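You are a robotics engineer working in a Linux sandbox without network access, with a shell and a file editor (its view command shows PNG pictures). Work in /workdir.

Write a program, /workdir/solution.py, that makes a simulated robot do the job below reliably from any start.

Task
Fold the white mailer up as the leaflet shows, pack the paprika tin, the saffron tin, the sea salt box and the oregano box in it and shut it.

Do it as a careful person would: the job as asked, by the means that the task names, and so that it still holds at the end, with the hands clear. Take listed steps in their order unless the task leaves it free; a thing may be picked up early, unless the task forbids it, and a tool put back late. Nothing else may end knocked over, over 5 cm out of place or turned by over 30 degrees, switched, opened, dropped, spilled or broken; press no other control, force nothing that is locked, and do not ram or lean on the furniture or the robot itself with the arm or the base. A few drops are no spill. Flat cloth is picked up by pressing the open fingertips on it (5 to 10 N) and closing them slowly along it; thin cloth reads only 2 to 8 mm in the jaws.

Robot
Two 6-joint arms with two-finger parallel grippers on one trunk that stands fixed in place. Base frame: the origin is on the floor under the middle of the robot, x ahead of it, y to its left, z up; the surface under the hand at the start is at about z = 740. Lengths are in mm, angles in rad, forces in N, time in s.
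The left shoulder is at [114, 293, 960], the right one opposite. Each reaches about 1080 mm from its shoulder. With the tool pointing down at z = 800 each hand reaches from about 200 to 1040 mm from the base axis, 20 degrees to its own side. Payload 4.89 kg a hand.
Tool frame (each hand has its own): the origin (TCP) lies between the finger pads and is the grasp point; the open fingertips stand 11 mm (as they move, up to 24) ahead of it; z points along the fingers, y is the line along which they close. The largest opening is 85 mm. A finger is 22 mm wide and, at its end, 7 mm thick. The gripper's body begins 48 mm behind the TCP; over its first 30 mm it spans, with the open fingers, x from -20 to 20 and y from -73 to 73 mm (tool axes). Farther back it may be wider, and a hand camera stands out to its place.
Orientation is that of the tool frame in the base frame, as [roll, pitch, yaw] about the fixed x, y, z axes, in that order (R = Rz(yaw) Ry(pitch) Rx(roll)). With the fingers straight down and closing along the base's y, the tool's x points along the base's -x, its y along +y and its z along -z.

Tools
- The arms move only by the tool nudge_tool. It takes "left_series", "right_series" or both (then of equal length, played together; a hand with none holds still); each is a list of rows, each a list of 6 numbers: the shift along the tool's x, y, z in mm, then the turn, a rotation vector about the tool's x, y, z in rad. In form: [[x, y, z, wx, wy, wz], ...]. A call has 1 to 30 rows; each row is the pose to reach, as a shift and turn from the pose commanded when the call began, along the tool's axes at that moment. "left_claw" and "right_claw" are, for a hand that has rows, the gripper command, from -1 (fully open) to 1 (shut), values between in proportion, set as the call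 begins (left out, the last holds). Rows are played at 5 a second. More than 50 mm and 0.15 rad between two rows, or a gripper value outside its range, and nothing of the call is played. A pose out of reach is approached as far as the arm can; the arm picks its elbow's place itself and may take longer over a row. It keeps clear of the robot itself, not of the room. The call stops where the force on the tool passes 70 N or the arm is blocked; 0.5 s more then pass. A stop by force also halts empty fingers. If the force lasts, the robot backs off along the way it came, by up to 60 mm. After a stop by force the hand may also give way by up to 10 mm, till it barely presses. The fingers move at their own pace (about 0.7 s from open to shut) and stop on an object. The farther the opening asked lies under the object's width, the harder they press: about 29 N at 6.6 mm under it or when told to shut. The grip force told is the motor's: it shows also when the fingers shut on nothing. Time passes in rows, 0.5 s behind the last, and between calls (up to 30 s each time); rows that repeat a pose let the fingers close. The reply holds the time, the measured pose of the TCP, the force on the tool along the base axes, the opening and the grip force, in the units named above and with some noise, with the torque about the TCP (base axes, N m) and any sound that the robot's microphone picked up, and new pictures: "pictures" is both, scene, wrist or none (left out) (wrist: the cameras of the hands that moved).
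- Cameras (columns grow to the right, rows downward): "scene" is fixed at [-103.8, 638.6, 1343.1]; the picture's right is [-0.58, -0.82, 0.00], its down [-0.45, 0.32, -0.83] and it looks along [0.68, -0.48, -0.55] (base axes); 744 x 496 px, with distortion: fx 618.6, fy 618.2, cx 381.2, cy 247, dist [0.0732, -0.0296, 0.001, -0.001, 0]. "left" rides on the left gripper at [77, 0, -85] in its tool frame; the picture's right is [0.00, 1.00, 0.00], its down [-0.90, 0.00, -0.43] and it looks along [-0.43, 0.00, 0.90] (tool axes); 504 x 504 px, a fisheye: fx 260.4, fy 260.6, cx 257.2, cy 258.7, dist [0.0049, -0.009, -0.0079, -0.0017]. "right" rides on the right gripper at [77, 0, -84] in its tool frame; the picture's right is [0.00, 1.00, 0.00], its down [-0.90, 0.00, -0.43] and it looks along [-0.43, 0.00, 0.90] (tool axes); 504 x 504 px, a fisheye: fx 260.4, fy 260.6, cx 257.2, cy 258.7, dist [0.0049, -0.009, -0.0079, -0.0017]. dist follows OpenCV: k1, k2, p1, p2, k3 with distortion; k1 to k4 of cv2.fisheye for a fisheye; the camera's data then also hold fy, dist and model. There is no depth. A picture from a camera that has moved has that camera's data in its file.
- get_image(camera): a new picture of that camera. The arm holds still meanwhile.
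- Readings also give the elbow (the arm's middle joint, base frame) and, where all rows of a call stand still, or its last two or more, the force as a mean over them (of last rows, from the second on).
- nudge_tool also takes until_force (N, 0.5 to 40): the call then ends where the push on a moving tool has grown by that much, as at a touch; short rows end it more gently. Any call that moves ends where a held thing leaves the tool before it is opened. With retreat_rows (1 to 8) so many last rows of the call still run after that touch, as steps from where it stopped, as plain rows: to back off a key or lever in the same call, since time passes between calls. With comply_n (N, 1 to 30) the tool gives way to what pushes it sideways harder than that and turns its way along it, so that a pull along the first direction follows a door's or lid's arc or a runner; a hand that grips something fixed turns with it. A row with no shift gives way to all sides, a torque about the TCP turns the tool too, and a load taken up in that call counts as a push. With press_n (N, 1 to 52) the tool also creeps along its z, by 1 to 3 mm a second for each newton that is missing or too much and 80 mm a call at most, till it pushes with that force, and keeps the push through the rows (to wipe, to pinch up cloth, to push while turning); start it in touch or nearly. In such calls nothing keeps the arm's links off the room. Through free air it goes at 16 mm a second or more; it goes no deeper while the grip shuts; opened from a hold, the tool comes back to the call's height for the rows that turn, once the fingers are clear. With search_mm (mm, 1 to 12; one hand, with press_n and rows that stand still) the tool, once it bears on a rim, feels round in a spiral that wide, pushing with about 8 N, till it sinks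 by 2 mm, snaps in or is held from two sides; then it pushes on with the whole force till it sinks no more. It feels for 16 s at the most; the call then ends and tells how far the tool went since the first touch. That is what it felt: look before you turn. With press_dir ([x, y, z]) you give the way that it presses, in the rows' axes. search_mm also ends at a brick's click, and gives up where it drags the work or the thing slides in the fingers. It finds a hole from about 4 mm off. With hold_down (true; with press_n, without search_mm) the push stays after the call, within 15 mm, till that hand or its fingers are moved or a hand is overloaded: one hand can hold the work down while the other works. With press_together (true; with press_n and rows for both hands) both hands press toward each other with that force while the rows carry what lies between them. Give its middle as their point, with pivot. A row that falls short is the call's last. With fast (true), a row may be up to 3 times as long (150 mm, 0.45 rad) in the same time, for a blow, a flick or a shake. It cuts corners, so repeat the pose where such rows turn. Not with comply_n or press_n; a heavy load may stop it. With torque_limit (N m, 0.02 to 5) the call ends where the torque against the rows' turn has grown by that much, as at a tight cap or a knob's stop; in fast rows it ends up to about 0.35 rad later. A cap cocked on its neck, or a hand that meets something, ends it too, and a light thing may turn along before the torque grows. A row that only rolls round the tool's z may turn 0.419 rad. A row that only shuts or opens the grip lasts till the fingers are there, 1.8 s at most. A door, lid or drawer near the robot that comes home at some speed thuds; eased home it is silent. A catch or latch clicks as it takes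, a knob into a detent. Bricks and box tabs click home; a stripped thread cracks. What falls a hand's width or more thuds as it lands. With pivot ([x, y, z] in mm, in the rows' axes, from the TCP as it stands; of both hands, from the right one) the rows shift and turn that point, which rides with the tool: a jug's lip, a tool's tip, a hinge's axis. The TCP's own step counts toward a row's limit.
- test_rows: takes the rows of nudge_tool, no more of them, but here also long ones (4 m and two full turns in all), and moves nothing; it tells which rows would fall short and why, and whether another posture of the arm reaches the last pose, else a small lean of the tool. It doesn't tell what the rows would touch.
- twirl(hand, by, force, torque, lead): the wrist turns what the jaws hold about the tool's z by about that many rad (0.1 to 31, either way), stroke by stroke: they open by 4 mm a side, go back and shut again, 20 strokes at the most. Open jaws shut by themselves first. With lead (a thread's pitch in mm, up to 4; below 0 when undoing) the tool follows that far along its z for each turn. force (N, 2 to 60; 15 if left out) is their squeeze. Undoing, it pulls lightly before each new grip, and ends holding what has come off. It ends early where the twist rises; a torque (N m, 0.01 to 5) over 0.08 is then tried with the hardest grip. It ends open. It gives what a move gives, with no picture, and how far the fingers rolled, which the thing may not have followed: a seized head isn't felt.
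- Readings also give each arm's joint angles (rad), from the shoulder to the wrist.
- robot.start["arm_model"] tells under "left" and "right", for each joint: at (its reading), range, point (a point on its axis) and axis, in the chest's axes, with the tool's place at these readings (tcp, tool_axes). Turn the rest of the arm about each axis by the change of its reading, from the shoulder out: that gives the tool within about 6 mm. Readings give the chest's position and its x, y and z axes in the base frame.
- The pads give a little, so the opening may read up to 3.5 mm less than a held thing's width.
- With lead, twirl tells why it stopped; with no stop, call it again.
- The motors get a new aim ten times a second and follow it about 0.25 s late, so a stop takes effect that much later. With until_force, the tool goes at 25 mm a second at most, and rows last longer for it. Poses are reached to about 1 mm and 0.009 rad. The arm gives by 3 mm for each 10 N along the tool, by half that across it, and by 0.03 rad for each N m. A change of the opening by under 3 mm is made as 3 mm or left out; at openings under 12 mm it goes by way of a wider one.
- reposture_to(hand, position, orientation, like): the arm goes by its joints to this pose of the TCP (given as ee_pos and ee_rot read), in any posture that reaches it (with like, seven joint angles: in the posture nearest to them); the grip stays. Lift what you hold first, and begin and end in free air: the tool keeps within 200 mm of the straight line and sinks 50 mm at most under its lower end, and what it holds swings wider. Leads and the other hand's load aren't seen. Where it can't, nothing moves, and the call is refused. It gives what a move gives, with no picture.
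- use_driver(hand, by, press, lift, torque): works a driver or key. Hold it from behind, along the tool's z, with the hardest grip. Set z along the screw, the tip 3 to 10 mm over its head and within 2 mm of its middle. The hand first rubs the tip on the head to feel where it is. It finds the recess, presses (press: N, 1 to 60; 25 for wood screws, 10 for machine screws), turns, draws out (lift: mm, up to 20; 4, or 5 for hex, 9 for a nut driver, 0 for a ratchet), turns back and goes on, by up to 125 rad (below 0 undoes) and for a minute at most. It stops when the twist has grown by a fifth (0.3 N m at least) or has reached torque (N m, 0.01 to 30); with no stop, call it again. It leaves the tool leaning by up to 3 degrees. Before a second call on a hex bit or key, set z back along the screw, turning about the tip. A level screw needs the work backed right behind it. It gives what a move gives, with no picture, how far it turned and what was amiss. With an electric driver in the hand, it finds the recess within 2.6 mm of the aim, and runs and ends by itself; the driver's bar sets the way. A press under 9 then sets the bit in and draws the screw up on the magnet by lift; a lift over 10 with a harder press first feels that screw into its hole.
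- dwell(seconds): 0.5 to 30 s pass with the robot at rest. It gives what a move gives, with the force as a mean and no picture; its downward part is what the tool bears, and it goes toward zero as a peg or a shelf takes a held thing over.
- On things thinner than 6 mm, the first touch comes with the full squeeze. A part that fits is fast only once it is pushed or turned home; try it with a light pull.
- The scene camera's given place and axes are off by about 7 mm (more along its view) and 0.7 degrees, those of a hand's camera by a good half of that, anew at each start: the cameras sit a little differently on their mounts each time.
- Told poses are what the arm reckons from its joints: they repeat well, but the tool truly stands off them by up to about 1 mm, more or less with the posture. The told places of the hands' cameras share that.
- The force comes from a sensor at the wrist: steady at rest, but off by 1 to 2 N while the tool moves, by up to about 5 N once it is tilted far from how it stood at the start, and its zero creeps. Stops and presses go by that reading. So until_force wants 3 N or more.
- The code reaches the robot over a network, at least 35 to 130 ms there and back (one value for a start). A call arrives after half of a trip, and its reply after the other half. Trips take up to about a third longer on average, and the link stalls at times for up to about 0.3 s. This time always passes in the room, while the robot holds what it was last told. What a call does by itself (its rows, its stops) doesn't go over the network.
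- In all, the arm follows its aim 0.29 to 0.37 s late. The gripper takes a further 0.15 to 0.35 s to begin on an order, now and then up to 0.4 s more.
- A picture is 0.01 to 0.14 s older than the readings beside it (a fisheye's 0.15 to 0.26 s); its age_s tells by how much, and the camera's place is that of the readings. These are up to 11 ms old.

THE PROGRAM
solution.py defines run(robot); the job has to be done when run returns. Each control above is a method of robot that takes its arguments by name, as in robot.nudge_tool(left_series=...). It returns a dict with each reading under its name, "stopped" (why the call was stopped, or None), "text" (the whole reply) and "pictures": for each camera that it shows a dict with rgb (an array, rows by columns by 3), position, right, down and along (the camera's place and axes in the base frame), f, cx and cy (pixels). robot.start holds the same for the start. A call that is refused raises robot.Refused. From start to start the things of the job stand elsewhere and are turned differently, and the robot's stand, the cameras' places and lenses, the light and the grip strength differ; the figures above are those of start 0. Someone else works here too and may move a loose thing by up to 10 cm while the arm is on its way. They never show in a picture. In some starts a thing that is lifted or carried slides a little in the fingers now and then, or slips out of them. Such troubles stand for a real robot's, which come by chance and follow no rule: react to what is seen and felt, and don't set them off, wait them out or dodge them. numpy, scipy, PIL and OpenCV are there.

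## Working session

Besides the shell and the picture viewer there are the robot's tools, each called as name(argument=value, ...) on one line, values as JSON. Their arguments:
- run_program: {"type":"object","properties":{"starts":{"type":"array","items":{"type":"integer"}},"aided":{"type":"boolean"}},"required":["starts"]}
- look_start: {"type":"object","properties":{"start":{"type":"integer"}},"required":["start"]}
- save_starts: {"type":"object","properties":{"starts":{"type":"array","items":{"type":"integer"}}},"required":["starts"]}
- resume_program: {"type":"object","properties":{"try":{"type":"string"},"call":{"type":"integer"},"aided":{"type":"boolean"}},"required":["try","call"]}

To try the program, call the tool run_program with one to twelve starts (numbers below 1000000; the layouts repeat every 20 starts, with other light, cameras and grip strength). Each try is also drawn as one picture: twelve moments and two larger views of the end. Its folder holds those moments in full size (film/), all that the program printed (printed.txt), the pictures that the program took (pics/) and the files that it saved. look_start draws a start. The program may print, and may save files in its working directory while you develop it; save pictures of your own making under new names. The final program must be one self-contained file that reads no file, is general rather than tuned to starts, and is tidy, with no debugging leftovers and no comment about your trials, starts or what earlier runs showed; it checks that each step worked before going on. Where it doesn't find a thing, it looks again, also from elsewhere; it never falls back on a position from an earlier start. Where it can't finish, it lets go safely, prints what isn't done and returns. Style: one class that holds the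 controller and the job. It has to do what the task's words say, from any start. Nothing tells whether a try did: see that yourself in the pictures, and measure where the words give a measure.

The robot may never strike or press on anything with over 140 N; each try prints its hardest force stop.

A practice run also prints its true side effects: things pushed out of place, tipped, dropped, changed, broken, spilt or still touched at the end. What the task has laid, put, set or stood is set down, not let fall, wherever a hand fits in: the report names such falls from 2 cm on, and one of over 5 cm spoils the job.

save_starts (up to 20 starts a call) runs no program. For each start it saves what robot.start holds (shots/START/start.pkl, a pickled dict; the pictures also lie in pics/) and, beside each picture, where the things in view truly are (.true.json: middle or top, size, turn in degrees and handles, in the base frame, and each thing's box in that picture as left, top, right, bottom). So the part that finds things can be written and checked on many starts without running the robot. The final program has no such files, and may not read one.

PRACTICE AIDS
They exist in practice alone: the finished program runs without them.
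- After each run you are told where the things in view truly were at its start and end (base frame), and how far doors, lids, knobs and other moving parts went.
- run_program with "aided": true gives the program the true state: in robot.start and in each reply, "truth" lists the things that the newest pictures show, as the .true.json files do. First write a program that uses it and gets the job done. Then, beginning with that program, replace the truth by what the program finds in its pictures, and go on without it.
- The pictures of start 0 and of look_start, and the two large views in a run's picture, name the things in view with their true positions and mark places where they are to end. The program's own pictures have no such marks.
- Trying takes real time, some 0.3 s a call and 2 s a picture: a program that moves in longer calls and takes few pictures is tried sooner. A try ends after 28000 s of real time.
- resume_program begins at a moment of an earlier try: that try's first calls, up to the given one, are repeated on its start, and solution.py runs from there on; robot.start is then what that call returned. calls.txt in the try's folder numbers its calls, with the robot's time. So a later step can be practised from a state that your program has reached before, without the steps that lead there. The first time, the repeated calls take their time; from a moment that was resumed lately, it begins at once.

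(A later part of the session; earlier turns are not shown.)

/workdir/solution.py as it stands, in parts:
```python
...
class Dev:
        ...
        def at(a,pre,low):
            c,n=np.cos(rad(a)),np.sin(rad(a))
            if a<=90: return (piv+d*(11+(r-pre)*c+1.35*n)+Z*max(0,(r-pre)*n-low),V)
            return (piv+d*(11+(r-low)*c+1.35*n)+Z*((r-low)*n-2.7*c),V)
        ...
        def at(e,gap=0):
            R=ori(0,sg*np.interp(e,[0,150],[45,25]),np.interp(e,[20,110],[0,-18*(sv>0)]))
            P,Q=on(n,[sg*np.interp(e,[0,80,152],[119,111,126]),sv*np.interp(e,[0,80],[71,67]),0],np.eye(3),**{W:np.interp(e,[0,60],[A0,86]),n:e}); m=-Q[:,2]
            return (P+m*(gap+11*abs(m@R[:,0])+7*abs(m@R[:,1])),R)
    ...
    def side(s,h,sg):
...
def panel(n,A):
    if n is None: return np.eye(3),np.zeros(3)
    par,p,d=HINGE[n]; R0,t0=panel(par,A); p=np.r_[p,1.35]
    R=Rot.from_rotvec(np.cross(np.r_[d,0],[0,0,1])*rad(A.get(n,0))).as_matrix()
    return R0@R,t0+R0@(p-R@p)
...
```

View /workdir/v/a.png

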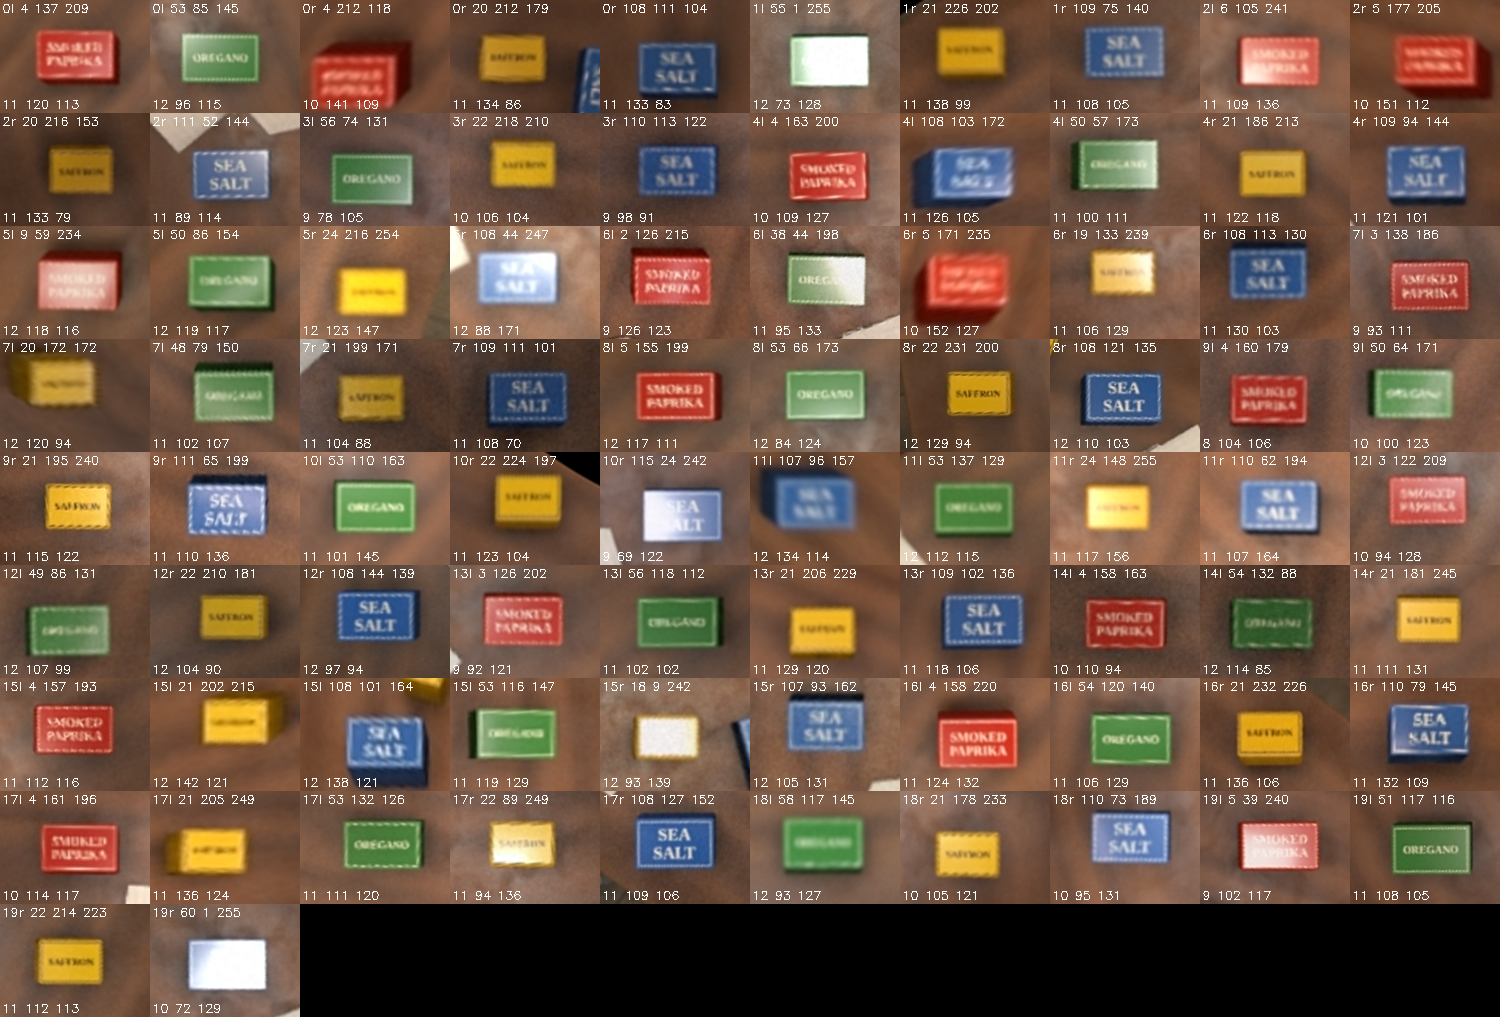

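```bash
mkdir -p /workdir/src && cd /workdir && cat > src/a_head.py <<'EOF'
"""Folds a roll-end mailer from its flat blank, packs four things in it and shuts it.

Lengths are in mm and angles in degrees. Two frames are used, both with z = 0 on the table top:
  table frame: u to the robot's right, v ahead of it;
  box frame:   origin in the middle of the mailer's floor, u along its front wall, v toward its lid.
A pose is (point between the fingertips, tool axes as columns). A hand is named by the sign of u on its side.
"""
import re

import cv2
import numpy as np
from scipy.ndimage import distance_transform_edt, map_coordinates
from scipy.optimize import least_squares
from scipy.spatial.transform import Rotation

LEFT, RIGHT = -1, 1
HANDS = (LEFT, RIGHT)
NAME = {LEFT: 'left', RIGHT: 'right'}
TABLE_Z = 740.0
TABLE = np.zeros(3)                 # a frame is given as (u, v, turn) in the table frame
UP = np.array([0.0, 0.0, 1.0])
CARD = 2.7                          # thickness of the board; creases turn about its middle
MAP_STEP = 4.0
MAP = np.stack(np.meshgrid(np.arange(-640, 640, MAP_STEP), np.arange(120, 1120, MAP_STEP), indexing='ij'), -1)

# name: length, width, height, and its place in the box (u, layer), in packing order
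THINGS = {
    'paprika tin': (64, 40, 19, -26, 0),
    'saffron tin': (52, 36, 17, 29, 0),
    'sea salt box': (62, 40, 19, 29, 1),
    'oregano box': (64, 40, 18, -26, 1),
}


def blank_panels():
    """name: (parent, point on the crease, outward direction, convex outline), all in the flat blank."""
    panels = {
        'floor': (None, None, None, [(-88.3, -51.5), (88.3, -51.5), (88.3, 51.5), (-88.3, 51.5)]),
        'front': ('floor', (0, -51.5), (0, -1), [(-85, -51.5), (-85, -104.7), (85, -104.7), (85, -51.5)]),
        'back': ('floor', (0, 51.5), (0, 1), [(-85, 51.5), (-85, 104.6), (85, 104.6), (85, 51.5)]),
        'lid': ('back', (0, 104.6), (0, 1), [(-77, 104.6), (-77, 204.2), (77, 204.2), (77, 104.6)]),
        'flap': ('lid', (0, 204.2), (0, 1), [(-72.7, 204.2), (-72.7, 234), (-67.5, 246.5), (-55, 251.7),
                                             (55, 251.7), (67.5, 246.5), (72.7, 234), (72.7, 204.2)]),
    }
    ear = [(85, 54.3), (128, 54.3), (132.6, 58.5), (132.6, 86.9), (107.5, 101.2), (85, 102.5)]
    for s in HANDS:
        for name, parent, outline in (
                ('outer', 'floor', [(88.3, -53.1), (141.2, -53.1), (141.2, 53.1), (88.3, 53.1)]),
                ('top', ('outer', s), [(141.2, -51), (148, -49), (148, 49), (141.2, 51)]),
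                ('inner', ('top', s), [(148, -49), (199.6, -46.1), (199.6, 46.1), (148, 49)]),
                ('back ear', 'back', ear),
                ('front ear', 'front', [(u, -v) for u, v in ear]),
                ('wing', 'lid', [(77, 107), (100, 117.5), (113, 132), (121.2, 150), (121.2, 182.5), (77, 197.7)])):
            panels[name, s] = (parent, (s * outline[0][0], 0), (s, 0), [(s * u, v) for u, v in outline])
    return panels


PANELS = blank_panels()
FLAT = {name: 0.0 for name in PANELS}
BALANCE = np.array([0.0, 48.0, 0.0])    # the flat blank's centre of mass


def sin(a):
    return np.sin(np.radians(a))


def cos(a):
    return np.cos(np.radians(a))


def vec(*xyz):
    return np.array(xyz, float)


def unit(a):
    return a / np.linalg.norm(a, axis=-1, keepdims=True)


def wrap(a, period=360):
    return (a + period / 2) % period - period / 2


def steps(a, b, size):
    """Evenly spaced values from just after a up to b."""
    return np.linspace(a, b, int(abs(b - a) / size) + 2)[1:]


def turn(axis, a):
    k = np.array([[0, -axis[2], axis[1]], [axis[2], 0, -axis[0]], [-axis[1], axis[0], 0]], float)
    return np.eye(3) + sin(a) * k + (1 - cos(a)) * k @ k


def axes(z, y):
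    """Tool axes with the fingers along z, closing along y."""
    z, y = vec(*z), vec(*y)
    return np.column_stack([np.cross(y, z), y, z])


def down(spin=0.0, lean_u=0.0, lean_v=0.0):
    """Fingers down and camera toward -v, spun about the vertical, then the wrist leant toward +u and +v."""
    return turn((0, 1, 0), lean_u) @ turn((1, 0, 0), -lean_v) @ turn(UP, spin) @ axes(-UP, (-1, 0, 0))


def to_table(frame, points):
    return np.asarray(points, float) @ turn(UP, frame[2]).T + (frame[0], frame[1], 0)


def from_table(frame, points):
    return (np.asarray(points, float) - (frame[0], frame[1], 0)) @ turn(UP, frame[2])


def fold(angles):
    """name: (rotation, shift) that takes each panel from the flat blank to its place at these crease angles."""
    placed = {'floor': (np.eye(3), np.zeros(3))}
    for name, (parent, point, out, _) in PANELS.items():
        if parent:
            rot, shift = placed[parent]
            own, pivot = turn((out[1], -out[0], 0), angles.get(name, 0)), vec(*point, CARD / 2)
            placed[name] = rot @ own, shift + rot @ (pivot - own @ pivot)
    return placed


def on_panel(name, angles, point, tool=np.eye(3)):
    """A pose given in the flat blank, carried along with a panel."""
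    rot, shift = fold(angles)[name]
    return rot @ vec(*point) + shift, rot @ tool


def finger_reach(width):
    """How far the fingertips stand ahead of the TCP at this opening."""
    return np.sqrt(57.5 ** 2 - (width / 2 - 5.7) ** 2) - 33.1


class Trouble(Exception):
    """A step did not work."""


EOF
cat > src/b_move.py <<'EOF'
class MailerJob:
    def __init__(self, robot):
        self.robot = robot
        self.reply = robot.start
        self.tcp, self.tool, self.width = {}, {}, {}        # as last commanded, in the table frame
        for hand in HANDS:
            self.take_measured(hand)
            self.width[hand] = min(85.0, self.opening(hand))
        self.mount = {hand: np.zeros(6) for hand in HANDS}  # each camera's turn (rad) and shift on its mount
        self.white = {hand: np.full(3, 200.0) for hand in HANDS}
        self.box = TABLE.copy()
        self.angles = dict(FLAT)
        self.things = {}                                    # name: (u, v, turn of its long side), table frame

    # ------------------------------------------------------------------ readings and moves

    @staticmethod
    def from_base(v, point=False):
        return vec(-v[1], v[0], v[2] - (TABLE_Z if point else 0))

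    def measured(self, hand):
        rot = Rotation.from_euler('xyz', self.reply[NAME[hand] + '_ee_rot']).as_matrix()
        return self.from_base(self.reply[NAME[hand] + '_ee_pos'], True), turn(UP, 90) @ rot

    def take_measured(self, hand):
        self.tcp[hand], self.tool[hand] = self.measured(hand)

    def opening(self, hand):
        return self.reply[NAME[hand] + '_width']

    def force(self, hand):
        """The force on the tool, in the box frame."""
        force = self.reply.get(NAME[hand] + '_mean force', self.reply[NAME[hand] + '_force'])
        return self.from_base(force) @ turn(UP, self.box[2])

    def tip(self, hand):
        """Where the fingertips are, in the box frame."""
        tcp, tool = self.measured(hand)
        return from_table(self.box, tcp + tool[:, 2] * finger_reach(self.opening(hand)))

    def pose(self, hand, frame=None):
        """The pose last commanded."""
        frame = self.box if frame is None else frame
        tip = self.tcp[hand] + self.tool[hand][:, 2] * finger_reach(self.width[hand])
        return from_table(frame, tip), turn(UP, -frame[2]) @ self.tool[hand]

    def plan_rows(self, ways, frame, step, rest):
        """TCP poses, as many for each hand, that lead through the hands' ways in even steps."""
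        legs = max(len(way) for way in ways.values())
        rows = {hand: [(self.tcp[hand], self.tool[hand])] for hand in ways}
        for i in range(legs):
            goals = {}
            for hand, way in ways.items():
                tip, tool = way[min(i, len(way) - 1)]
                tool = turn(UP, frame[2]) @ tool
                p, r = rows[hand][-1]
                shift = to_table(frame, tip) - tool[:, 2] * finger_reach(self.width[hand]) - p
                goals[hand] = p, r, shift, Rotation.from_matrix(r.T @ tool).as_rotvec()
            n = max(int(max(np.linalg.norm(d) / step, np.linalg.norm(w) / 0.12)) + 1 for _, _, d, w in goals.values())
            for hand, (p, r, d, w) in goals.items():
                rows[hand] += [(p + d * k / n, r @ Rotation.from_rotvec(w * k / n).as_matrix()) for k in range(1, n + 1)]
        return {hand: way[1:] + way[-1:] * rest for hand, way in rows.items()}

    def play(self, ways, width=None, frame=None, step=30.0, rest=1, carrying=False, **options):
        """Moves the hands along their ways (hand: pose or list of poses). Tells whether a touch or a slip ended it."""
        ways = {hand: way if isinstance(way, list) else [way] for hand, way in ways.items()}
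        if width is not None:
            for hand in ways:
                self.width[hand] = width
                options[NAME[hand] + '_claw'] = float(1 - 2 * width / 85)
        rows = self.plan_rows(ways, self.box if frame is None else frame, step, rest)
        done, total = 0, len(next(iter(rows.values())))
        while done < total:
            for hand, way in rows.items():
                p0, r0 = self.tcp[hand], self.tool[hand]
                options[NAME[hand] + '_series'] = [
                    np.r_[r0.T @ (p - p0), Rotation.from_matrix(r0.T @ r).as_rotvec()].tolist() for p, r in way[done:done + 30]]
            try:
                self.reply = self.robot.nudge_tool(**options)
            except self.robot.Refused as refusal:
                raise Trouble(f'a move was refused: {refusal}')
            stop = self.reply['stopped']
            for hand, way in rows.items():
                self.tcp[hand], self.tool[hand] = way[min(done + 30, total) - 1]
                if stop or 'press_n' in options:
                    self.take_measured(hand)
            if not stop:
                done += 30
            elif 'as much as was asked' in stop or (carrying and 'held thing' in stop):
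                return True
            elif 'held thing' in stop and (row := re.search(r'row (\d+)', stop)):
                done += int(row.group(1))       # a panel has sprung out of the fingers, which does no harm
            else:
                raise Trouble(f'the arm was stopped: {stop}')
        return False

    def move(self, hand, way, width=None, **options):
        return self.play({hand: way}, width, **options)

    def shift(self, hand, by, width=None, **options):
        tip, tool = self.pose(hand)
        return self.move(hand, (tip + by, tool), width, **options)

    def grip(self, hand, width, rest=4):
        """Sets the opening; the fingertips keep their depth."""
        self.shift(hand, 0, width, rest=rest)

    def touch(self, hand, depth, force=4.0, step=1.5):
        """Lowers the hand till it touches something."""
        if not self.shift(hand, -UP * depth, step=step, until_force=force):
            raise Trouble(f'the {NAME[hand]} hand felt nothing where it should have touched')

    def press(self, hand, force, rest=6, **options):
        tip, tool = self.pose(hand)
        self.move(hand, (tip, tool), rest=rest, press_n=force, press_dir=(-UP @ tool).tolist(), **options)

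    def hold(self, hand, point, tool, force):
        """Comes down on the mailer with shut fingers and keeps it pressed to the table."""
        point = vec(*point)
        self.move(hand, [(vec(*point[:2], 120), tool), (point + UP * 8, tool)], 0)
        self.touch(hand, 16)
        self.press(hand, force, rest=8, hold_down=True)

    def release(self, hand, height=40):
        """Ends a push straight upward, so that the mailer is not dragged."""
        self.shift(hand, UP * height, step=10, rest=2)
        self.take_measured(hand)

EOF
cat > src/c_see.py <<'EOF'
    # ------------------------------------------------------------------ cameras

    def snap(self, hand):
        """A picture from a hand's camera, with what is needed to measure in it."""
        picture = self.robot.get_image(camera=NAME[hand])['pictures'][NAME[hand]]
        rgb = np.asarray(picture['rgb'], np.float32)
        view = {
            'hand': hand, 'rgb': rgb, 'light': cv2.GaussianBlur(rgb[..., 2], (0, 0), 0.6),
            'position': self.from_base(picture['position'], True),
            'axes': np.column_stack([self.from_base(picture[k]) for k in ('right', 'down', 'along')]),
            'f': vec(picture['f'], picture.get('fy', picture['f'])), 'centre': vec(picture['cx'], picture['cy']),
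            'dist': vec(*picture.get('dist', [0] * 4)),
        }
        view['clear'] = self.clear_pixels(view)
        return view

    def camera(self, view):
        mount = self.mount[view['hand']]
        return view['position'] + view['axes'] @ mount[3:], view['axes'] @ Rotation.from_rotvec(mount[:3]).as_matrix()

    def project(self, view, points):
        position, rot = self.camera(view)
        local = (points - position) @ rot
        radius = np.hypot(local[..., 0], local[..., 1]) + 1e-9
        angle = np.arctan2(radius, local[..., 2])
        scale = angle * np.polyval(np.r_[view['dist'][::-1], 1], np.minimum(angle, 1.2) ** 2) / radius
        return view['centre'] + view['f'] * local[..., :2] * scale[..., None]

    def clear_pixels(self, view):
        """Marks the pixels inside the lens's circle that no gripper covers. Grippers are taken as sets of balls."""
        rows, columns = view['light'].shape
        clear = np.zeros((rows, columns), np.uint8)
        cv2.circle(clear, (columns // 2, rows // 2), rows // 2 - 10, 1, -1)
        position = self.camera(view)[0]
        for hand in HANDS:
            tcp, tool = self.measured(hand)
            w = self.opening(hand) / 2
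            balls = [(0, 0, 90, 36)]
            for s in HANDS:
                balls += [(0, s * (w + 6), back, 15) for back in (5, 17, 29)]
                balls += [(0, s * (w + 15), 47, 22), (0, s * (w / 2 + 42), 70, 22), (0, s * 55, 92, 24)]
            if hand != view['hand']:
                balls += [(75, 0, 118, 40)] + [(0, 0, back, 58) for back in range(130, 320, 30)]
            for x, y, back, radius in balls:
                middle = tcp + tool @ (x, y, finger_reach(2 * w) - back)
                size = view['f'][0] * np.arcsin(min(1, radius / np.linalg.norm(middle - position)))
                cv2.circle(clear, tuple(int(k) for k in self.project(view, middle)), int(size * 1.05) + 3, 0, -1)
        return clear

    @staticmethod
    def sample(image, pixels):
        return map_coordinates(image, [pixels[..., 1], pixels[..., 0]], order=1)

    def from_above(self, view, grid, height):
        """The picture laid on a level grid, and where it is clear."""
        pixels = self.project(view, np.dstack([grid, np.full(grid.shape[:2], height)])).astype(np.float32)
        return cv2.remap(view['rgb'], pixels, None, cv2.INTER_LINEAR), cv2.remap(view['clear'], pixels, None, cv2.INTER_NEAREST) > 0

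    @staticmethod
    def aim(target, distance, bearing, slant):
        """The pose from which a hand's camera sees the target beside the fingers. Bearing 0 is from the front."""
        tool = turn(UP, bearing) @ down(0, 0, 8 - slant)
        camera = vec(*target) + distance * turn(UP, bearing) @ vec(0, -sin(slant), cos(slant))
        return camera + tool @ (-77, 0, 109), tool

    # ------------------------------------------------------------------ measuring the mailer

    @staticmethod
    def first_hit(placed, origin, rays):
        """For each ray: the number of the panel whose white face it meets first, or -1 for a cut edge or nothing."""
        nearest, seen = np.full(len(rays), np.inf), np.full(len(rays), -1)
        for number, (name, (_, _, out, outline)) in enumerate(PANELS.items()):
            rot, shift = placed[name]
            corners = np.c_[outline, np.zeros(len(outline))]
            normals = unit(np.cross(np.roll(corners, -1, 0) - corners, UP))
            normals *= np.sign(((corners - corners.mean(0)) * normals).sum(1))[:, None]
            offsets = np.r_[CARD, 0, (normals * corners).sum(1)]
            normals = np.vstack([UP, -UP, normals])
            rate = rays @ rot @ normals.T + 1e-12
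            reach = (offsets - normals @ ((origin - shift) @ rot)) / rate
            entries = np.where(rate < 0, reach, -np.inf)
            entry = entries.max(1)
            hit = (entry > 0) & (entry < np.where(rate > 0, reach, np.inf).min(1)) & (entry < nearest)
            nearest[hit] = entry[hit]
            seen[hit] = np.where(entries.argmax(1)[hit] < 2, number, -1)
        return seen

    def rims(self, view, box, angles):
        """Points where this view should show white board against a cut edge or the table.

        Gives their panels' numbers, their places in the flat blank, their pixels and the way to the dark side.
        """
        placed = fold(angles)
        origin = from_table(box, self.camera(view)[0])
        numbers, flat, points, along = [], [], [], []
        for number, (name, (_, _, _, outline)) in enumerate(PANELS.items()):
            rot, shift = placed[name]
            face = CARD * ((origin - shift) @ rot[:, 2] > CARD / 2)
            for a, b in zip(outline, outline[1:] + outline[:1]):
                a, b = vec(*a, face), vec(*b, face)
                count = int(np.linalg.norm(b - a) / 4) - 1
                for k in np.linspace(0, 1, max(count, 0) + 2)[1:-1]:
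                    p = a + (b - a) * k
                    if not (name == 'front' and abs(p[0]) < 13 or name[0] == 'inner' and abs(p[1]) < 12):   # notch, tab
                        numbers.append(number)
                        flat.append(p)
                        points.append(rot @ p + shift)
                        along.append(rot @ (b - a))
        numbers, flat, points, along = map(np.array, (numbers, flat, points, along))
        rays = unit(points - origin)
        across = unit(np.cross(rays, along)) / view['f'][0]
        near, far, near_back, far_back = (self.first_hit(placed, origin, rays + k * across) for k in (0.5, 1.5, -0.5, -1.5))
        outward = (near < 0) & (far < 0) & (near_back == numbers) & (far_back == numbers)
        inward = (near == numbers) & (far == numbers) & (near_back < 0) & (far_back < 0)
        pixels = self.project(view, to_table(box, points))
        tangent = unit(self.project(view, to_table(box, points + unit(along) * 0.1)) - pixels)
        normal = tangent[:, ::-1] * (1, -1)
        beside = self.project(view, to_table(box, origin + (rays + across) * 100)) - pixels
        normal *= (np.sign((normal * beside).sum(1)) * np.where(outward, 1, -1))[:, None]
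        keep = (outward | inward) & (self.sample(view['clear'], pixels) > 0)
        return numbers[keep], flat[keep], pixels[keep], normal[keep]

    def find_edges(self, view, pixels, normal, reach):
        """The best step from light to dark along each normal: its offset in pixels, and whether there is one."""
        offsets = np.arange(-reach - 0.75, reach + 0.8, 0.25)
        light = self.sample(view['light'], pixels[:, None] + normal[:, None] * offsets[:, None])
        fall = (light[:, :-6] - light[:, 6:]) / self.white[view['hand']][2]
        offsets = offsets[3:-3]
        peaks = np.zeros_like(fall)
        peaks[:, 1:-1] = fall[:, 1:-1] * ((fall[:, 1:-1] >= fall[:, :-2]) & (fall[:, 1:-1] >= fall[:, 2:]))
        best = (peaks * (1 - 0.5 * (offsets / reach) ** 2)).argmax(1)
        return offsets[best], peaks[np.arange(len(best)), best] > 0.06

    def fit(self, views, free=(), reaches=(8, 5, 3, 2), calibrate=False):
        """Fits the box pose, the free creases and, if asked, the cameras' mounts to the edges in the views."""
        free = list(free)
        start = np.r_[self.box, [self.angles[n] for n in free]]
        spread = np.r_[10, 10, 5, [10] * len(free)]
        if calibrate:
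            start = np.r_[start, np.zeros(12)]
            spread = np.r_[spread, [0.006, 0.006, 0.006, 3, 3, 3] * 2]

        def adopt(x):
            x = start + x * spread
            self.box = x[:3]
            self.angles.update(zip(free, x[3:]))
            if calibrate:
                self.mount = {LEFT: x[-12:-6], RIGHT: x[-6:]}

        def misses(x):
            adopt(x)
            rots, shifts = map(np.array, zip(*fold(self.angles).values()))
            result = [x]
            for view, numbers, flat, target, normal in matches:
                points = to_table(self.box, np.einsum('nij,nj->ni', rots[numbers], flat) + shifts[numbers])
                result.append(((self.project(view, points) - target) * normal).sum(1))
            return np.concatenate(result)

        x = np.zeros(len(start))
        if calibrate:
            x[-12:] = np.r_[self.mount[LEFT], self.mount[RIGHT]] / spread[-12:]
        for reach in reaches:
            matches = []
            for view in views:
                numbers, flat, pixels, normal = self.rims(view, self.box, self.angles)
                offset, found = self.find_edges(view, pixels, normal, reach)
                target = pixels + normal * offset[:, None]
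                matches.append((view, numbers[found], flat[found], target[found], normal[found]))
            x = least_squares(misses, x, loss='cauchy', f_scale=reach / 3, max_nfev=15, xtol=1e-4).x
            adopt(x)

    def support(self, views, box=None, angles=None, slack=1.0):
        """For each panel: how many of its rim points lie on an edge in the views, and how many should."""
        hits, totals = np.zeros(len(PANELS)), np.zeros(len(PANELS))
        for view in views:
            numbers, _, pixels, normal = self.rims(view, self.box if box is None else box, angles or self.angles)
            offset, found = self.find_edges(view, pixels, normal, slack + 1)
            np.add.at(hits, numbers, found & (abs(offset) <= slack))
            np.add.at(totals, numbers, 1)
        return dict(zip(PANELS, zip(hits, totals)))

    def agreement(self, views):
        hits, totals = np.sum(list(self.support(views).values()), 0)
        return hits / max(totals, 60)

    def find_flat_blank(self, views):
        """Matches the flat blank's outline, at every turn, against the views laid on the table."""
        layers = []
        for view in views:
            rgb, clear = self.from_above(view, MAP, CARD)
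            layers.append(np.where(clear, np.clip(rgb[..., 2] / np.percentile(rgb[clear, 2], 97) * 4 - 2.2, -1, 1), np.nan))
        seen = ~np.isnan(layers).all(0)
        white = np.zeros(seen.shape, np.float32)
        white[seen] = np.nanmedian(np.array(layers)[:, seen], 0)
        half, best = 72, (0.0, None)
        white = cv2.copyMakeBorder(white, *[half] * 4, cv2.BORDER_CONSTANT, value=0)
        for spin in range(-180, 180, 3):
            shape = self.blank_mask(vec(0, 0, spin), -half * MAP_STEP, (2 * half + 1,) * 2)
            ring = cv2.dilate(shape, np.ones((11, 11))) - shape
            score = cv2.matchTemplate(white, (shape / shape.sum() - ring / ring.sum()).astype(np.float32), cv2.TM_CCORR) / 2
            if score.max() > best[0]:
                best = score.max(), vec(*MAP[np.unravel_index(score.argmax(), score.shape)], spin)
        return best[1] if best[0] > 0.45 else None

    @staticmethod
    def blank_mask(box, corner=MAP[0, 0], shape=MAP.shape[:2]):
        mask = np.zeros(shape, np.uint8)
        for _, _, _, outline in PANELS.values():
            cells = (to_table(box, np.c_[outline, np.zeros(len(outline))])[:, :2] - corner) / MAP_STEP
            cv2.fillConvexPoly(mask, np.round(cells[:, ::-1] * 16).astype(np.int32), 1, shift=4)
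        return mask

EOF
cat > src/d_survey.py <<'EOF'
    # ------------------------------------------------------------------ survey

    def overview(self, u, v, lean):
        """Both cameras' views of the table from high above."""
        self.play({s: (vec(s * u, v, 300), down(0, 0, lean)) for s in HANDS}, 0, frame=TABLE, rest=3)
        return [self.snap(s) for s in HANDS]

    def survey(self):
        """Finds the blank, and calibrates the cameras on its outline."""
        views = self.overview(260, 640, -25) + self.overview(260, 480, 0)
        box = self.find_flat_blank(views)
        for place in ((120, 600, 0), (420, 600, 0)):
            if box is None:
                views += self.overview(*place)
                box = self.find_flat_blank(views)
        if box is None:
            raise Trouble('the blank was not found')
        self.box = box
        middle = to_table(box, BALANCE)
        for distance, bearing, slant, aside in ((330, 15, 25, 130), (340, 50, 38, 20), (270, 95, 15, 130), (330, 90, 45, 0)):
            self.play({s: self.aim(middle + (s * aside, 0, 0), distance, s * bearing, slant) for s in HANDS}, frame=TABLE, rest=3)
            views += [self.snap(s) for s in HANDS]
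        for s in HANDS:
            shots = [self.from_above(view, MAP, CARD) for view in views if view['hand'] == s]
            self.white[s] = np.median(np.vstack([rgb[clear & (self.blank_mask(box) > 0)] for rgb, clear in shots]), 0)
        self.fit(views, reaches=(12, 8, 5, 3, 2), calibrate=True)
        return views

EOF
cat > src/z_dev.py <<'EOF'

import pickle, time, traceback
SH={'left inner wall':('inner',-1),'left wall top':('top',-1),'left outer wall':('outer',-1),'right inner wall':('inner',1),'right wall top':('top',1),'right outer wall':('outer',1),'front wall':'front','back wall':'back','lid':'lid','tuck flap':'flap','left front ear':('front ear',-1),'right front ear':('front ear',1),'left back ear':('back ear',-1),'right back ear':('back ear',1),'left lid wing':('wing',-1),'right lid wing':('wing',1)}
def short(n): return {'front':'F','back':'B','lid':'lid','flap':'T','floor':'fl'}[n] if isinstance(n,str) else 'LR'[n[1]>0]+{'inner':'i','top':'t','outer':'o','front ear':'Fe','back ear':'Be','wing':'w'}[n[0]]
class Spy:
    def __init__(s,robot): s.r=robot; s.start=robot.start; s.Refused=robot.Refused; s.T={}; s.n=0; s.fresh={}; s.note(robot.start)
    def note(s,rep):
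        t=rep.get('truth')
        if t:
            for x in (t['things'] if isinstance(t,dict) else t): s.T[x['name']]=x; s.fresh[x['name']]=x
        return rep
    def __getattr__(s,k):
        def f(**kw):
            s.n+=1
            if k=='nudge_tool': s.fresh={}
            return s.note(getattr(s.r,k)(**kw))
        return f
    def angles(s): return {SH[n[13:]]:x['now'] for n,x in s.fresh.items() if n[13:] in SH}
    def box(s):
        b=s.fresh.get('white mailer')
        if not b: return None
        A=[(0,0)];Q=[b['centre'][:2]]; ang=s.angles(); pl=fold(ang)
        for n,k in SH.items():
            if k not in ang: continue
            par,p,_,_=PANELS[k]; p=vec(*p,1.35)
            if k[0][-3:]=='ear': p[1]=78.4*(1 if k[0][0]=='b' else -1)
            if k[0]=='wing': p[1]=152
            q=par
            while q in ang: q=PANELS[q][0]
            if q!='floor': continue
            A.append((pl[par][0]@p+pl[par][1])[:2]); Q.append(s.fresh['white mailer '+n]['pivot'][:2])
        A=np.array(A,float);Q=np.array(Q,float); Q=np.c_[-Q[:,1],Q[:,0]]; a=A-A.mean(0); c=Q-Q.mean(0); y0=b['yaw']+90
        H=a.T@c+1e4*np.array([[cos(y0),sin(y0)],[0,0]]); y=np.degrees(np.arctan2(H[0,1]-H[1,0],H[0,0]+H[1,1]))
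        return np.r_[Q.mean(0)-turn(UP,y)[:2,:2]@A.mean(0),y]
def pack_view(v): return {k:(x.astype(np.uint8) if k=='rgb' else x) for k,x in v.items() if k!='light'}
def unpack_view(v):
    v=dict(v); v['rgb']=v['rgb'].astype(np.float32); v['light']=cv2.GaussianBlur(v['rgb'][...,2],(0,0),.6); return v
EOF
cat > mk2.sh <<'EOF'
#!/bin/bash
cd /workdir; cat src/[a-y]_*.py src/z_dev.py > lib.py; cat lib.py - > solution.py
EOF
chmod +x mk2.sh; ./mk2.sh <<'EOF'
def run(robot):
    spy=Spy(robot); j=MailerJob(spy); t=time.process_time()
    views=j.survey()
    print(np.round(j.box,2),np.round(spy.box(),2),j.agreement(views),[np.round(j.mount[s]*[57,57,57,1,1,1],2) for s in HANDS],time.process_time()-t)
    pickle.dump(dict(views=[pack_view(v) for v in views],T=spy.T,box=j.box,mount=j.mount,white=j.white),open('survey.pkl','wb'))
EOF
python3 -c "import solution"
```

```text
(no output)
```

run_program(starts=[1,3,18], aided=true)

```text
start 1: the program ran to its end; ended at 16 s after 18 calls; force stops 0; side effects: none; picture: runs/040_start1/film.png
truly, at the start (base frame, mm): white mailer middle [505.0, 11.0, 741.0], turned -162.0 degrees; paprika tin middle [454.0, 182.0, 749.0], turned 133.0 degrees; white mailer inside top [507.0, 7.0, 743.0], turned -162.0 degrees; saffron tin middle [396.0, -352.0, 748.0], turned 56.0 degrees; sea salt box middle [549.0, -394.0, 749.0], turned 104.0 degrees; oregano box middle [587.0, 233.0, 749.0], turned -4.0 degrees; white mailer left front ear middle [583.0, 118.0, 741.0], turned to -0.0 degrees (shut 90.0, open 0.0); white mailer left inner wall middle [670.0, 66.0, 741.0], turned to -0.0 degrees (shut 90.0, open 0.0); white mailer left wall top middle [643.0, 57.0, 741.0], turned to -0.0 degrees (shut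 90.0, open 0.0); white mailer left outer wall middle [615.0, 47.0, 741.0], turned to -0.0 degrees (shut 90.0, open 0.0); white mailer tuck flap middle [577.0, -204.0, 741.0], turned to -0.0 degrees (shut 90.0, open 0.0); white mailer front wall middle [481.0, 85.0, 741.0], turned to 0.0 degrees (shut 90.0, open 0.0); white mailer left back ear middle [631.0, -28.0, 741.0], turned to 0.0 degrees (shut 90.0, open 0.0); white mailer lid middle [554.0, -136.0, 741.0], turned to -0.0 degrees (shut 90.0, open 0.0); white mailer left lid wing middle [645.0, -106.0, 741.0], turned to 0.0 degrees (shut 90.0, open 0.0); mailer leaflet middle [898.0, -110.0, 873.0], turned -87.0 degrees
truly, at the end (base frame, mm): white mailer middle [505.0, 11.0, 741.0], turned -162.0 degrees; paprika tin middle [454.0, 182.0, 749.0], turned 133.0 degrees; white mailer inside top [507.0, 7.0, 743.0], turned -162.0 degrees; saffron tin middle [396.0, -352.0, 748.0], turned 56.0 degrees; sea salt box middle [549.0, -394.0, 749.0], turned 104.0 degrees; oregano box middle [587.0, 233.0, 749.0], turned -4.0 degrees; white mailer front wall middle [481.0, 85.0, 741.0], turned to 0.0 degrees (shut 90.0, open 0.0); white mailer lid middle [554.0, -136.0, 741.0], turned to -0.0 degrees (shut 90.0, open 0.0); white mailer right lid wing middle [463.0, -166.0, 741.0], turned to 0.0 degrees (shut 90.0, open 0.0); white mailer left front ear middle [583.0, 118.0, 741.0], turned to -0.0 degrees (shut 90.0, open 0.0); white mailer tuck flap middle [577.0, -204.0, 741.0], turned to -0.0 degrees (shut 90.0, open 0.0); white mailer back wall middle [530.0, -63.0, 741.0], turned to -0.0 degrees (shut 90.0, open 0.0); white mailer left outer wall middle [615.0, 47.0, 741.0], turned to -0.0 degrees (shut 90.0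, open 0.0); white mailer right back ear middle [428.0, -95.0, 741.0], turned to 0.0 degrees (shut 90.0, open 0.0); white mailer left wall top middle [643.0, 57.0, 741.0], turned to -0.0 degrees (shut 90.0, open 0.0); white mailer left lid wing middle [645.0, -106.0, 741.0], turned to 0.0 degrees (shut 90.0, open 0.0)
truly, parts that move: white mailer left front ear turns from 90 (shut) to 0 (open) degrees: -0 at the start, -0 to -0 on the way, -0 at the end; white mailer left inner wall turns from 90 (shut) to 0 (open) degrees: -0 at the start, -0 to -0 on the way, -0 at the end; white mailer left wall top turns from 90 (shut) to 0 (open) degrees: -0 at the start, -0 to -0 on the way, -0 at the end; white mailer left outer wall turns from 90 (shut) to 0 (open) degrees: -0 at the start, -0 to -0 on the way, -0 at the end; white mailer tuck flap turns from 90 (shut) to 0 (open) degrees: -0 at the start, -0 to -0 on the way, -0 at the end; white mailer front wall turns from 90 (shut) to 0 (open) degrees: 0 at the start, 0 to 0 on the way, 0 at the end; white mailer left back ear turns from 90 (shut) to 0 (open) degrees: 0 at the start, 0 to 0 on the way, 0 at the end; white mailer lid turns from 90 (shut) to 0 (open) degrees: -0 at the start, -0 to -0 on the way, -0 at the end
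[-11.25 506.19 -71.57] [-10.99 505.33 -71.58] 0.9883720930232558 [array([-0.07,  0.59,  0.11,  1.75, -0.71, -4.85]), array([-0.34, -0.06,  0.14,  0.79, -2.82,  8.4 ])] 2.307808451

start 3: the program ran to its end; ended at 18 s after 18 calls; force stops 0; side effects: none; picture: runs/040_start3/film.png
truly, at the start (base frame, mm): white mailer middle [526.0, -101.0, 741.0], turned 52.0 degrees; paprika tin middle [316.0, 283.0, 749.0], turned 40.0 degrees; white mailer inside top [522.0, -98.0, 743.0], turned 52.0 degrees; saffron tin middle [347.0, -370.0, 748.0], turned -82.0 degrees; sea salt box middle [472.0, -383.0, 749.0], turned 75.0 degrees; oregano box middle [538.0, 238.0, 749.0], turned -67.0 degrees; white mailer left front ear middle [521.0, -233.0, 741.0], turned to -0.0 degrees (shut 90.0, open 0.0); white mailer left wall top middle [437.0, -216.0, 741.0], turned to -0.0 degrees (shut 90.0, open 0.0); white mailer left inner wall middle [419.0, -239.0, 741.0], turned to -0.0 degrees (shut 90.0, open 0.0); white mailer left outer wall middle [455.0, -192.0, 741.0], turned to -0.0 degrees (shut 90.0, open 0.0); white mailer front wall middle [587.0, -148.0, 741.0], turned to 0.0 degrees (shut 90.0, open 0.0); white mailer right inner wall middle [632.0, 37.0, 741.0], turned to -0.0 degrees (shut 90.0, open 0.0); white mailer right wall top middle [614.0, 14.0, 741.0], turned to -0.0 degrees (shut 90.0, open 0.0); white mailer right back ear middle [530.0, 31.0, 741.0], turned to 0.0 degrees (shut 90.0, open 0.0); white mailer left back ear middle [399.0, -139.0, 741.0], turned to 0.0 degrees (shut 90.0, open 0.0); white mailer right lid wing middle [461.0, 70.0, 741.0], turned to 0.0 degrees (shut 90.0, open 0.0)
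truly, at the end (base frame, mm): white mailer middle [526.0, -101.0, 741.0], turned 52.0 degrees; paprika tin middle [316.0, 283.0, 749.0], turned 40.0 degrees; white mailer inside top [522.0, -98.0, 743.0], turned 52.0 degrees; saffron tin middle [347.0, -370.0, 748.0], turned -82.0 degrees; sea salt box middle [472.0, -383.0, 749.0], turned 75.0 degrees; oregano box middle [538.0, 238.0, 749.0], turned -67.0 degrees; white mailer right lid wing middle [461.0, 70.0, 741.0], turned to 0.0 degrees (shut 90.0, open 0.0); white mailer left outer wall middle [455.0, -192.0, 741.0], turned to -0.0 degrees (shut 90.0, open 0.0); white mailer right back ear middle [530.0, 31.0, 741.0], turned to 0.0 degrees (shut 90.0, open 0.0); white mailer left wall top middle [437.0, -216.0, 741.0], turned to -0.0 degrees (shut 90.0, open 0.0); white mailer left front ear middle [521.0, -233.0, 741.0], turned to -0.0 degrees (shut 90.0, open 0.0); white mailer left inner wall middle [419.0, -239.0, 741.0], turned to -0.0 degrees (shut 90.0, open 0.0); white mailer lid middle [403.0, -7.0, 741.0], turned to -0.0 degrees (shut 90.0, open 0.0); white mailer back wall middle [464.0, -53.0, 741.0], turned to -0.0 degrees (shut 90.0, open 0.0); white mailer left back ear middle [399.0, -139.0, 741.0], turned to 0.0 degrees (shut 90.0, open 0.0); white mailer front wall middle [587.0, -148.0, 741.0], turned to 0.0 degrees (shut 90.0, open 0.0)
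truly, parts that move: white mailer left front ear turns from 90 (shut) to 0 (open) degrees: -0 at the start, -0 to -0 on the way, -0 at the end; white mailer left wall top turns from 90 (shut) to 0 (open) degrees: -0 at the start, -0 to -0 on the way, -0 at the end; white mailer left inner wall turns from 90 (shut) to 0 (open) degrees: -0 at the start, -0 to -0 on the way, -0 at the end; white mailer left outer wall turns from 90 (shut) to 0 (open) degrees: -0 at the start, -0 to -0 on the way, -0 at the end; white mailer front wall turns from 90 (shut) to 0 (open) degrees: 0 at the start, 0 to 0 on the way, 0 at the end; white mailer right inner wall turns from 90 (shut) to 0 (open) degrees: -0 at the start, -0 to -0 on the way, -0 at the end; white mailer right wall top turns from 90 (shut) to 0 (open) degrees: -0 at the start, -0 to -0 on the way, -0 at the end; white mailer right back ear turns from 90 (shut) to 0 (open) degrees: 0 at the start, 0 to 0 on the way, 0 at the end
[101.2  525.42 142.35] [100.86 525.52 142.35] 0.9800995024875622 [array([-0.3 ,  0.13, -0.37,  2.02,  1.3 , 11.15]), array([-0.38,  0.01, -0.17,  0.51, -1.42, -5.93])] 2.369889489

start 18: the program ran to its end; ended at 16 s after 18 calls; force stops 0; side effects: none; picture: runs/040_start18/film.png
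truly, at the start (base frame, mm): white mailer middle [403.0, 29.0, 741.0], turned -107.0 degrees; paprika tin middle [345.0, 223.0, 749.0], turned -153.0 degrees; white mailer inside top [407.0, 27.0, 743.0], turned -107.0 degrees; saffron tin middle [552.0, -268.0, 748.0], turned -14.0 degrees; sea salt box middle [601.0, -196.0, 749.0], turned 160.0 degrees; oregano box middle [415.0, 362.0, 749.0], turned 83.0 degrees; white mailer right lid wing middle [523.0, -109.0, 741.0], turned to 0.0 degrees (shut 90.0, open 0.0); mailer leaflet middle [803.0, -104.0, 873.0], turned -101.0 degrees; white mailer tuck flap middle [620.0, -39.0, 741.0], turned to -0.0 degrees (shut 90.0, open 0.0); white mailer right back ear middle [444.0, -97.0, 741.0], turned to 0.0 degrees (shut 90.0, open 0.0); white mailer lid middle [551.0, -17.0, 741.0], turned to -0.0 degrees (shut 90.0, open 0.0); white mailer right inner wall middle [351.0, -137.0, 741.0], turned to -0.0 degrees (shut 90.0, open 0.0); white mailer right wall top middle [360.0, -110.0, 741.0], turned to -0.0 degrees (shut 90.0, open 0.0); white mailer back wall middle [478.0, 5.0, 741.0], turned to -0.0 degrees (shut 90.0, open 0.0); white mailer right outer wall middle [369.0, -81.0, 741.0], turned to -0.0 degrees (shut 90.0, open 0.0); white mailer left lid wing middle [580.0, 74.0, 741.0], turned to 0.0 degrees (shut 90.0, open 0.0)
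truly, at the end (base frame, mm): white mailer middle [403.0, 29.0, 741.0], turned -107.0 degrees; paprika tin middle [345.0, 223.0, 749.0], turned -153.0 degrees; white mailer inside top [407.0, 27.0, 743.0], turned -107.0 degrees; saffron tin middle [552.0, -268.0, 748.0], turned -14.0 degrees; sea salt box middle [601.0, -196.0, 749.0], turned 160.0 degrees; oregano box middle [415.0, 362.0, 749.0], turned 83.0 degrees; white mailer right back ear middle [444.0, -97.0, 741.0], turned to 0.0 degrees (shut 90.0, open 0.0); white mailer left outer wall middle [438.0, 138.0, 741.0], turned to -0.0 degrees (shut 90.0, open 0.0); white mailer left wall top middle [446.0, 167.0, 741.0], turned to -0.0 degrees (shut 90.0, open 0.0); white mailer left inner wall middle [455.0, 195.0, 741.0], turned to -0.0 degrees (shut 90.0, open 0.0); white mailer left back ear middle [508.0, 108.0, 741.0], turned to 0.0 degrees (shut 90.0, open 0.0); white mailer right lid wing middle [523.0, -109.0, 741.0], turned to 0.0 degrees (shut 90.0, open 0.0); white mailer right outer wall middle [369.0, -81.0, 741.0], turned to -0.0 degrees (shut 90.0, open 0.0); white mailer right wall top middle [360.0, -110.0, 741.0], turned to -0.0 degrees (shut 90.0, open 0.0); white mailer left front ear middle [362.0, 154.0, 741.0], turned to -0.0 degrees (shut 90.0, open 0.0); white mailer right inner wall middle [351.0, -137.0, 741.0], turned to -0.0 degrees (shut 90.0, open 0.0)
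truly, parts that move: white mailer right lid wing turns from 90 (shut) to 0 (open) degrees: 0 at the start, 0 to 0 on the way, 0 at the end; white mailer tuck flap turns from 90 (shut) to 0 (open) degrees: -0 at the start, -0 to -0 on the way, -0 at the end; white mailer right back ear turns from 90 (shut) to 0 (open) degrees: 0 at the start, 0 to 0 on the way, 0 at the end; white mailer lid turns from 90 (shut) to 0 (open) degrees: -0 at the start, -0 to -0 on the way, -0 at the end; white mailer right inner wall turns from 90 (shut) to 0 (open) degrees: -0 at the start, -0 to -0 on the way, -0 at the end; white mailer right wall top turns from 90 (shut) to 0 (open) degrees: -0 at the start, -0 to -0 on the way, -0 at the end; white mailer back wall turns from 90 (shut) to 0 (open) degrees: -0 at the start, -0 to -0 on the way, -0 at the end; white mailer right outer wall turns from 90 (shut) to 0 (open) degrees: -0 at the start, -0 to -0 on the way, -0 at the end
[-29.23 402.79 -17.54] [-28.57 403.14 -17.29] 0.9864527629233512 [array([-0.31, -0.01,  0.01,  2.56,  3.43, -0.71]), array([-0.26,  0.68, -0.35,  1.3 ,  4.05, -0.84])] 2.289655678
```

```bash
cd /workdir; ls runs | tail -3; ls runs/$(ls runs | tail -1)
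```

```text
040_start1
040_start18
040_start3
calls.txt
film
film.png
pics
printed.txt
solution.py
survey.pkl
```

```bash
cd /workdir; cat > tl.py <<'EOF'
from lib import *
import glob,warnings
warnings.simplefilter('ignore')
def job(d):
    j=MailerJob.__new__(MailerJob); j.box=d['box'].copy(); j.mount=dict(d['mount']); j.white=d['white']; j.angles=dict(d.get('angles',FLAT)); j.things={}; return j
def load(p):
    d=pickle.load(open(p,'rb')); return job(d),[unpack_view(v) for v in d['views']],d
def top(a): return np.ascontiguousarray(np.swapaxes(a,0,1)[::-1])
EOF
cat > t4.py <<'EOF'
from tl import *
rows=[]
for p in sorted(glob.glob('runs/040*/survey.pkl')):
    j,V,d=load(p); Ls=[]
    for v in V:
        rgb,ok=j.from_above(v,MAP,0); pos=j.camera(v)[0]; ok&=np.hypot(*(MAP-pos[:2]).T).T<2*pos[2]
        Ls.append(np.where(ok[...,None],rgb/j.white[v['hand']],np.nan))
    Ls=np.array(Ls); med=np.nanmedian(Ls,0); mn=np.nanmin(Ls,0)
    a=(med[...,0]-med[...,1])/(med[...,0]+med[...,1])
    c=lambda x:top(np.clip(np.nan_to_num(x)*220,0,255).astype(np.uint8))
    rows.append(np.hstack([c(med),c(mn),c(np.dstack([a*4]*3)),cv2.resize(V[0]['rgb'].astype(np.uint8)*(V[0]['clear'][...,None]+1)//1 if 0 else (V[4]['rgb']*(V[4]['clear'][...,None]*.6+.4)+(1-V[4]['clear'][...,None])*[0,0,90]).astype(np.uint8),(250,250)),cv2.resize(V[11]['rgb'].astype(np.uint8),(250,250))]))
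cv2.imwrite('v/a.png',np.vstack(rows)[:,:,::-1])
EOF
python3 t4.py
```

```text
(no output)
```

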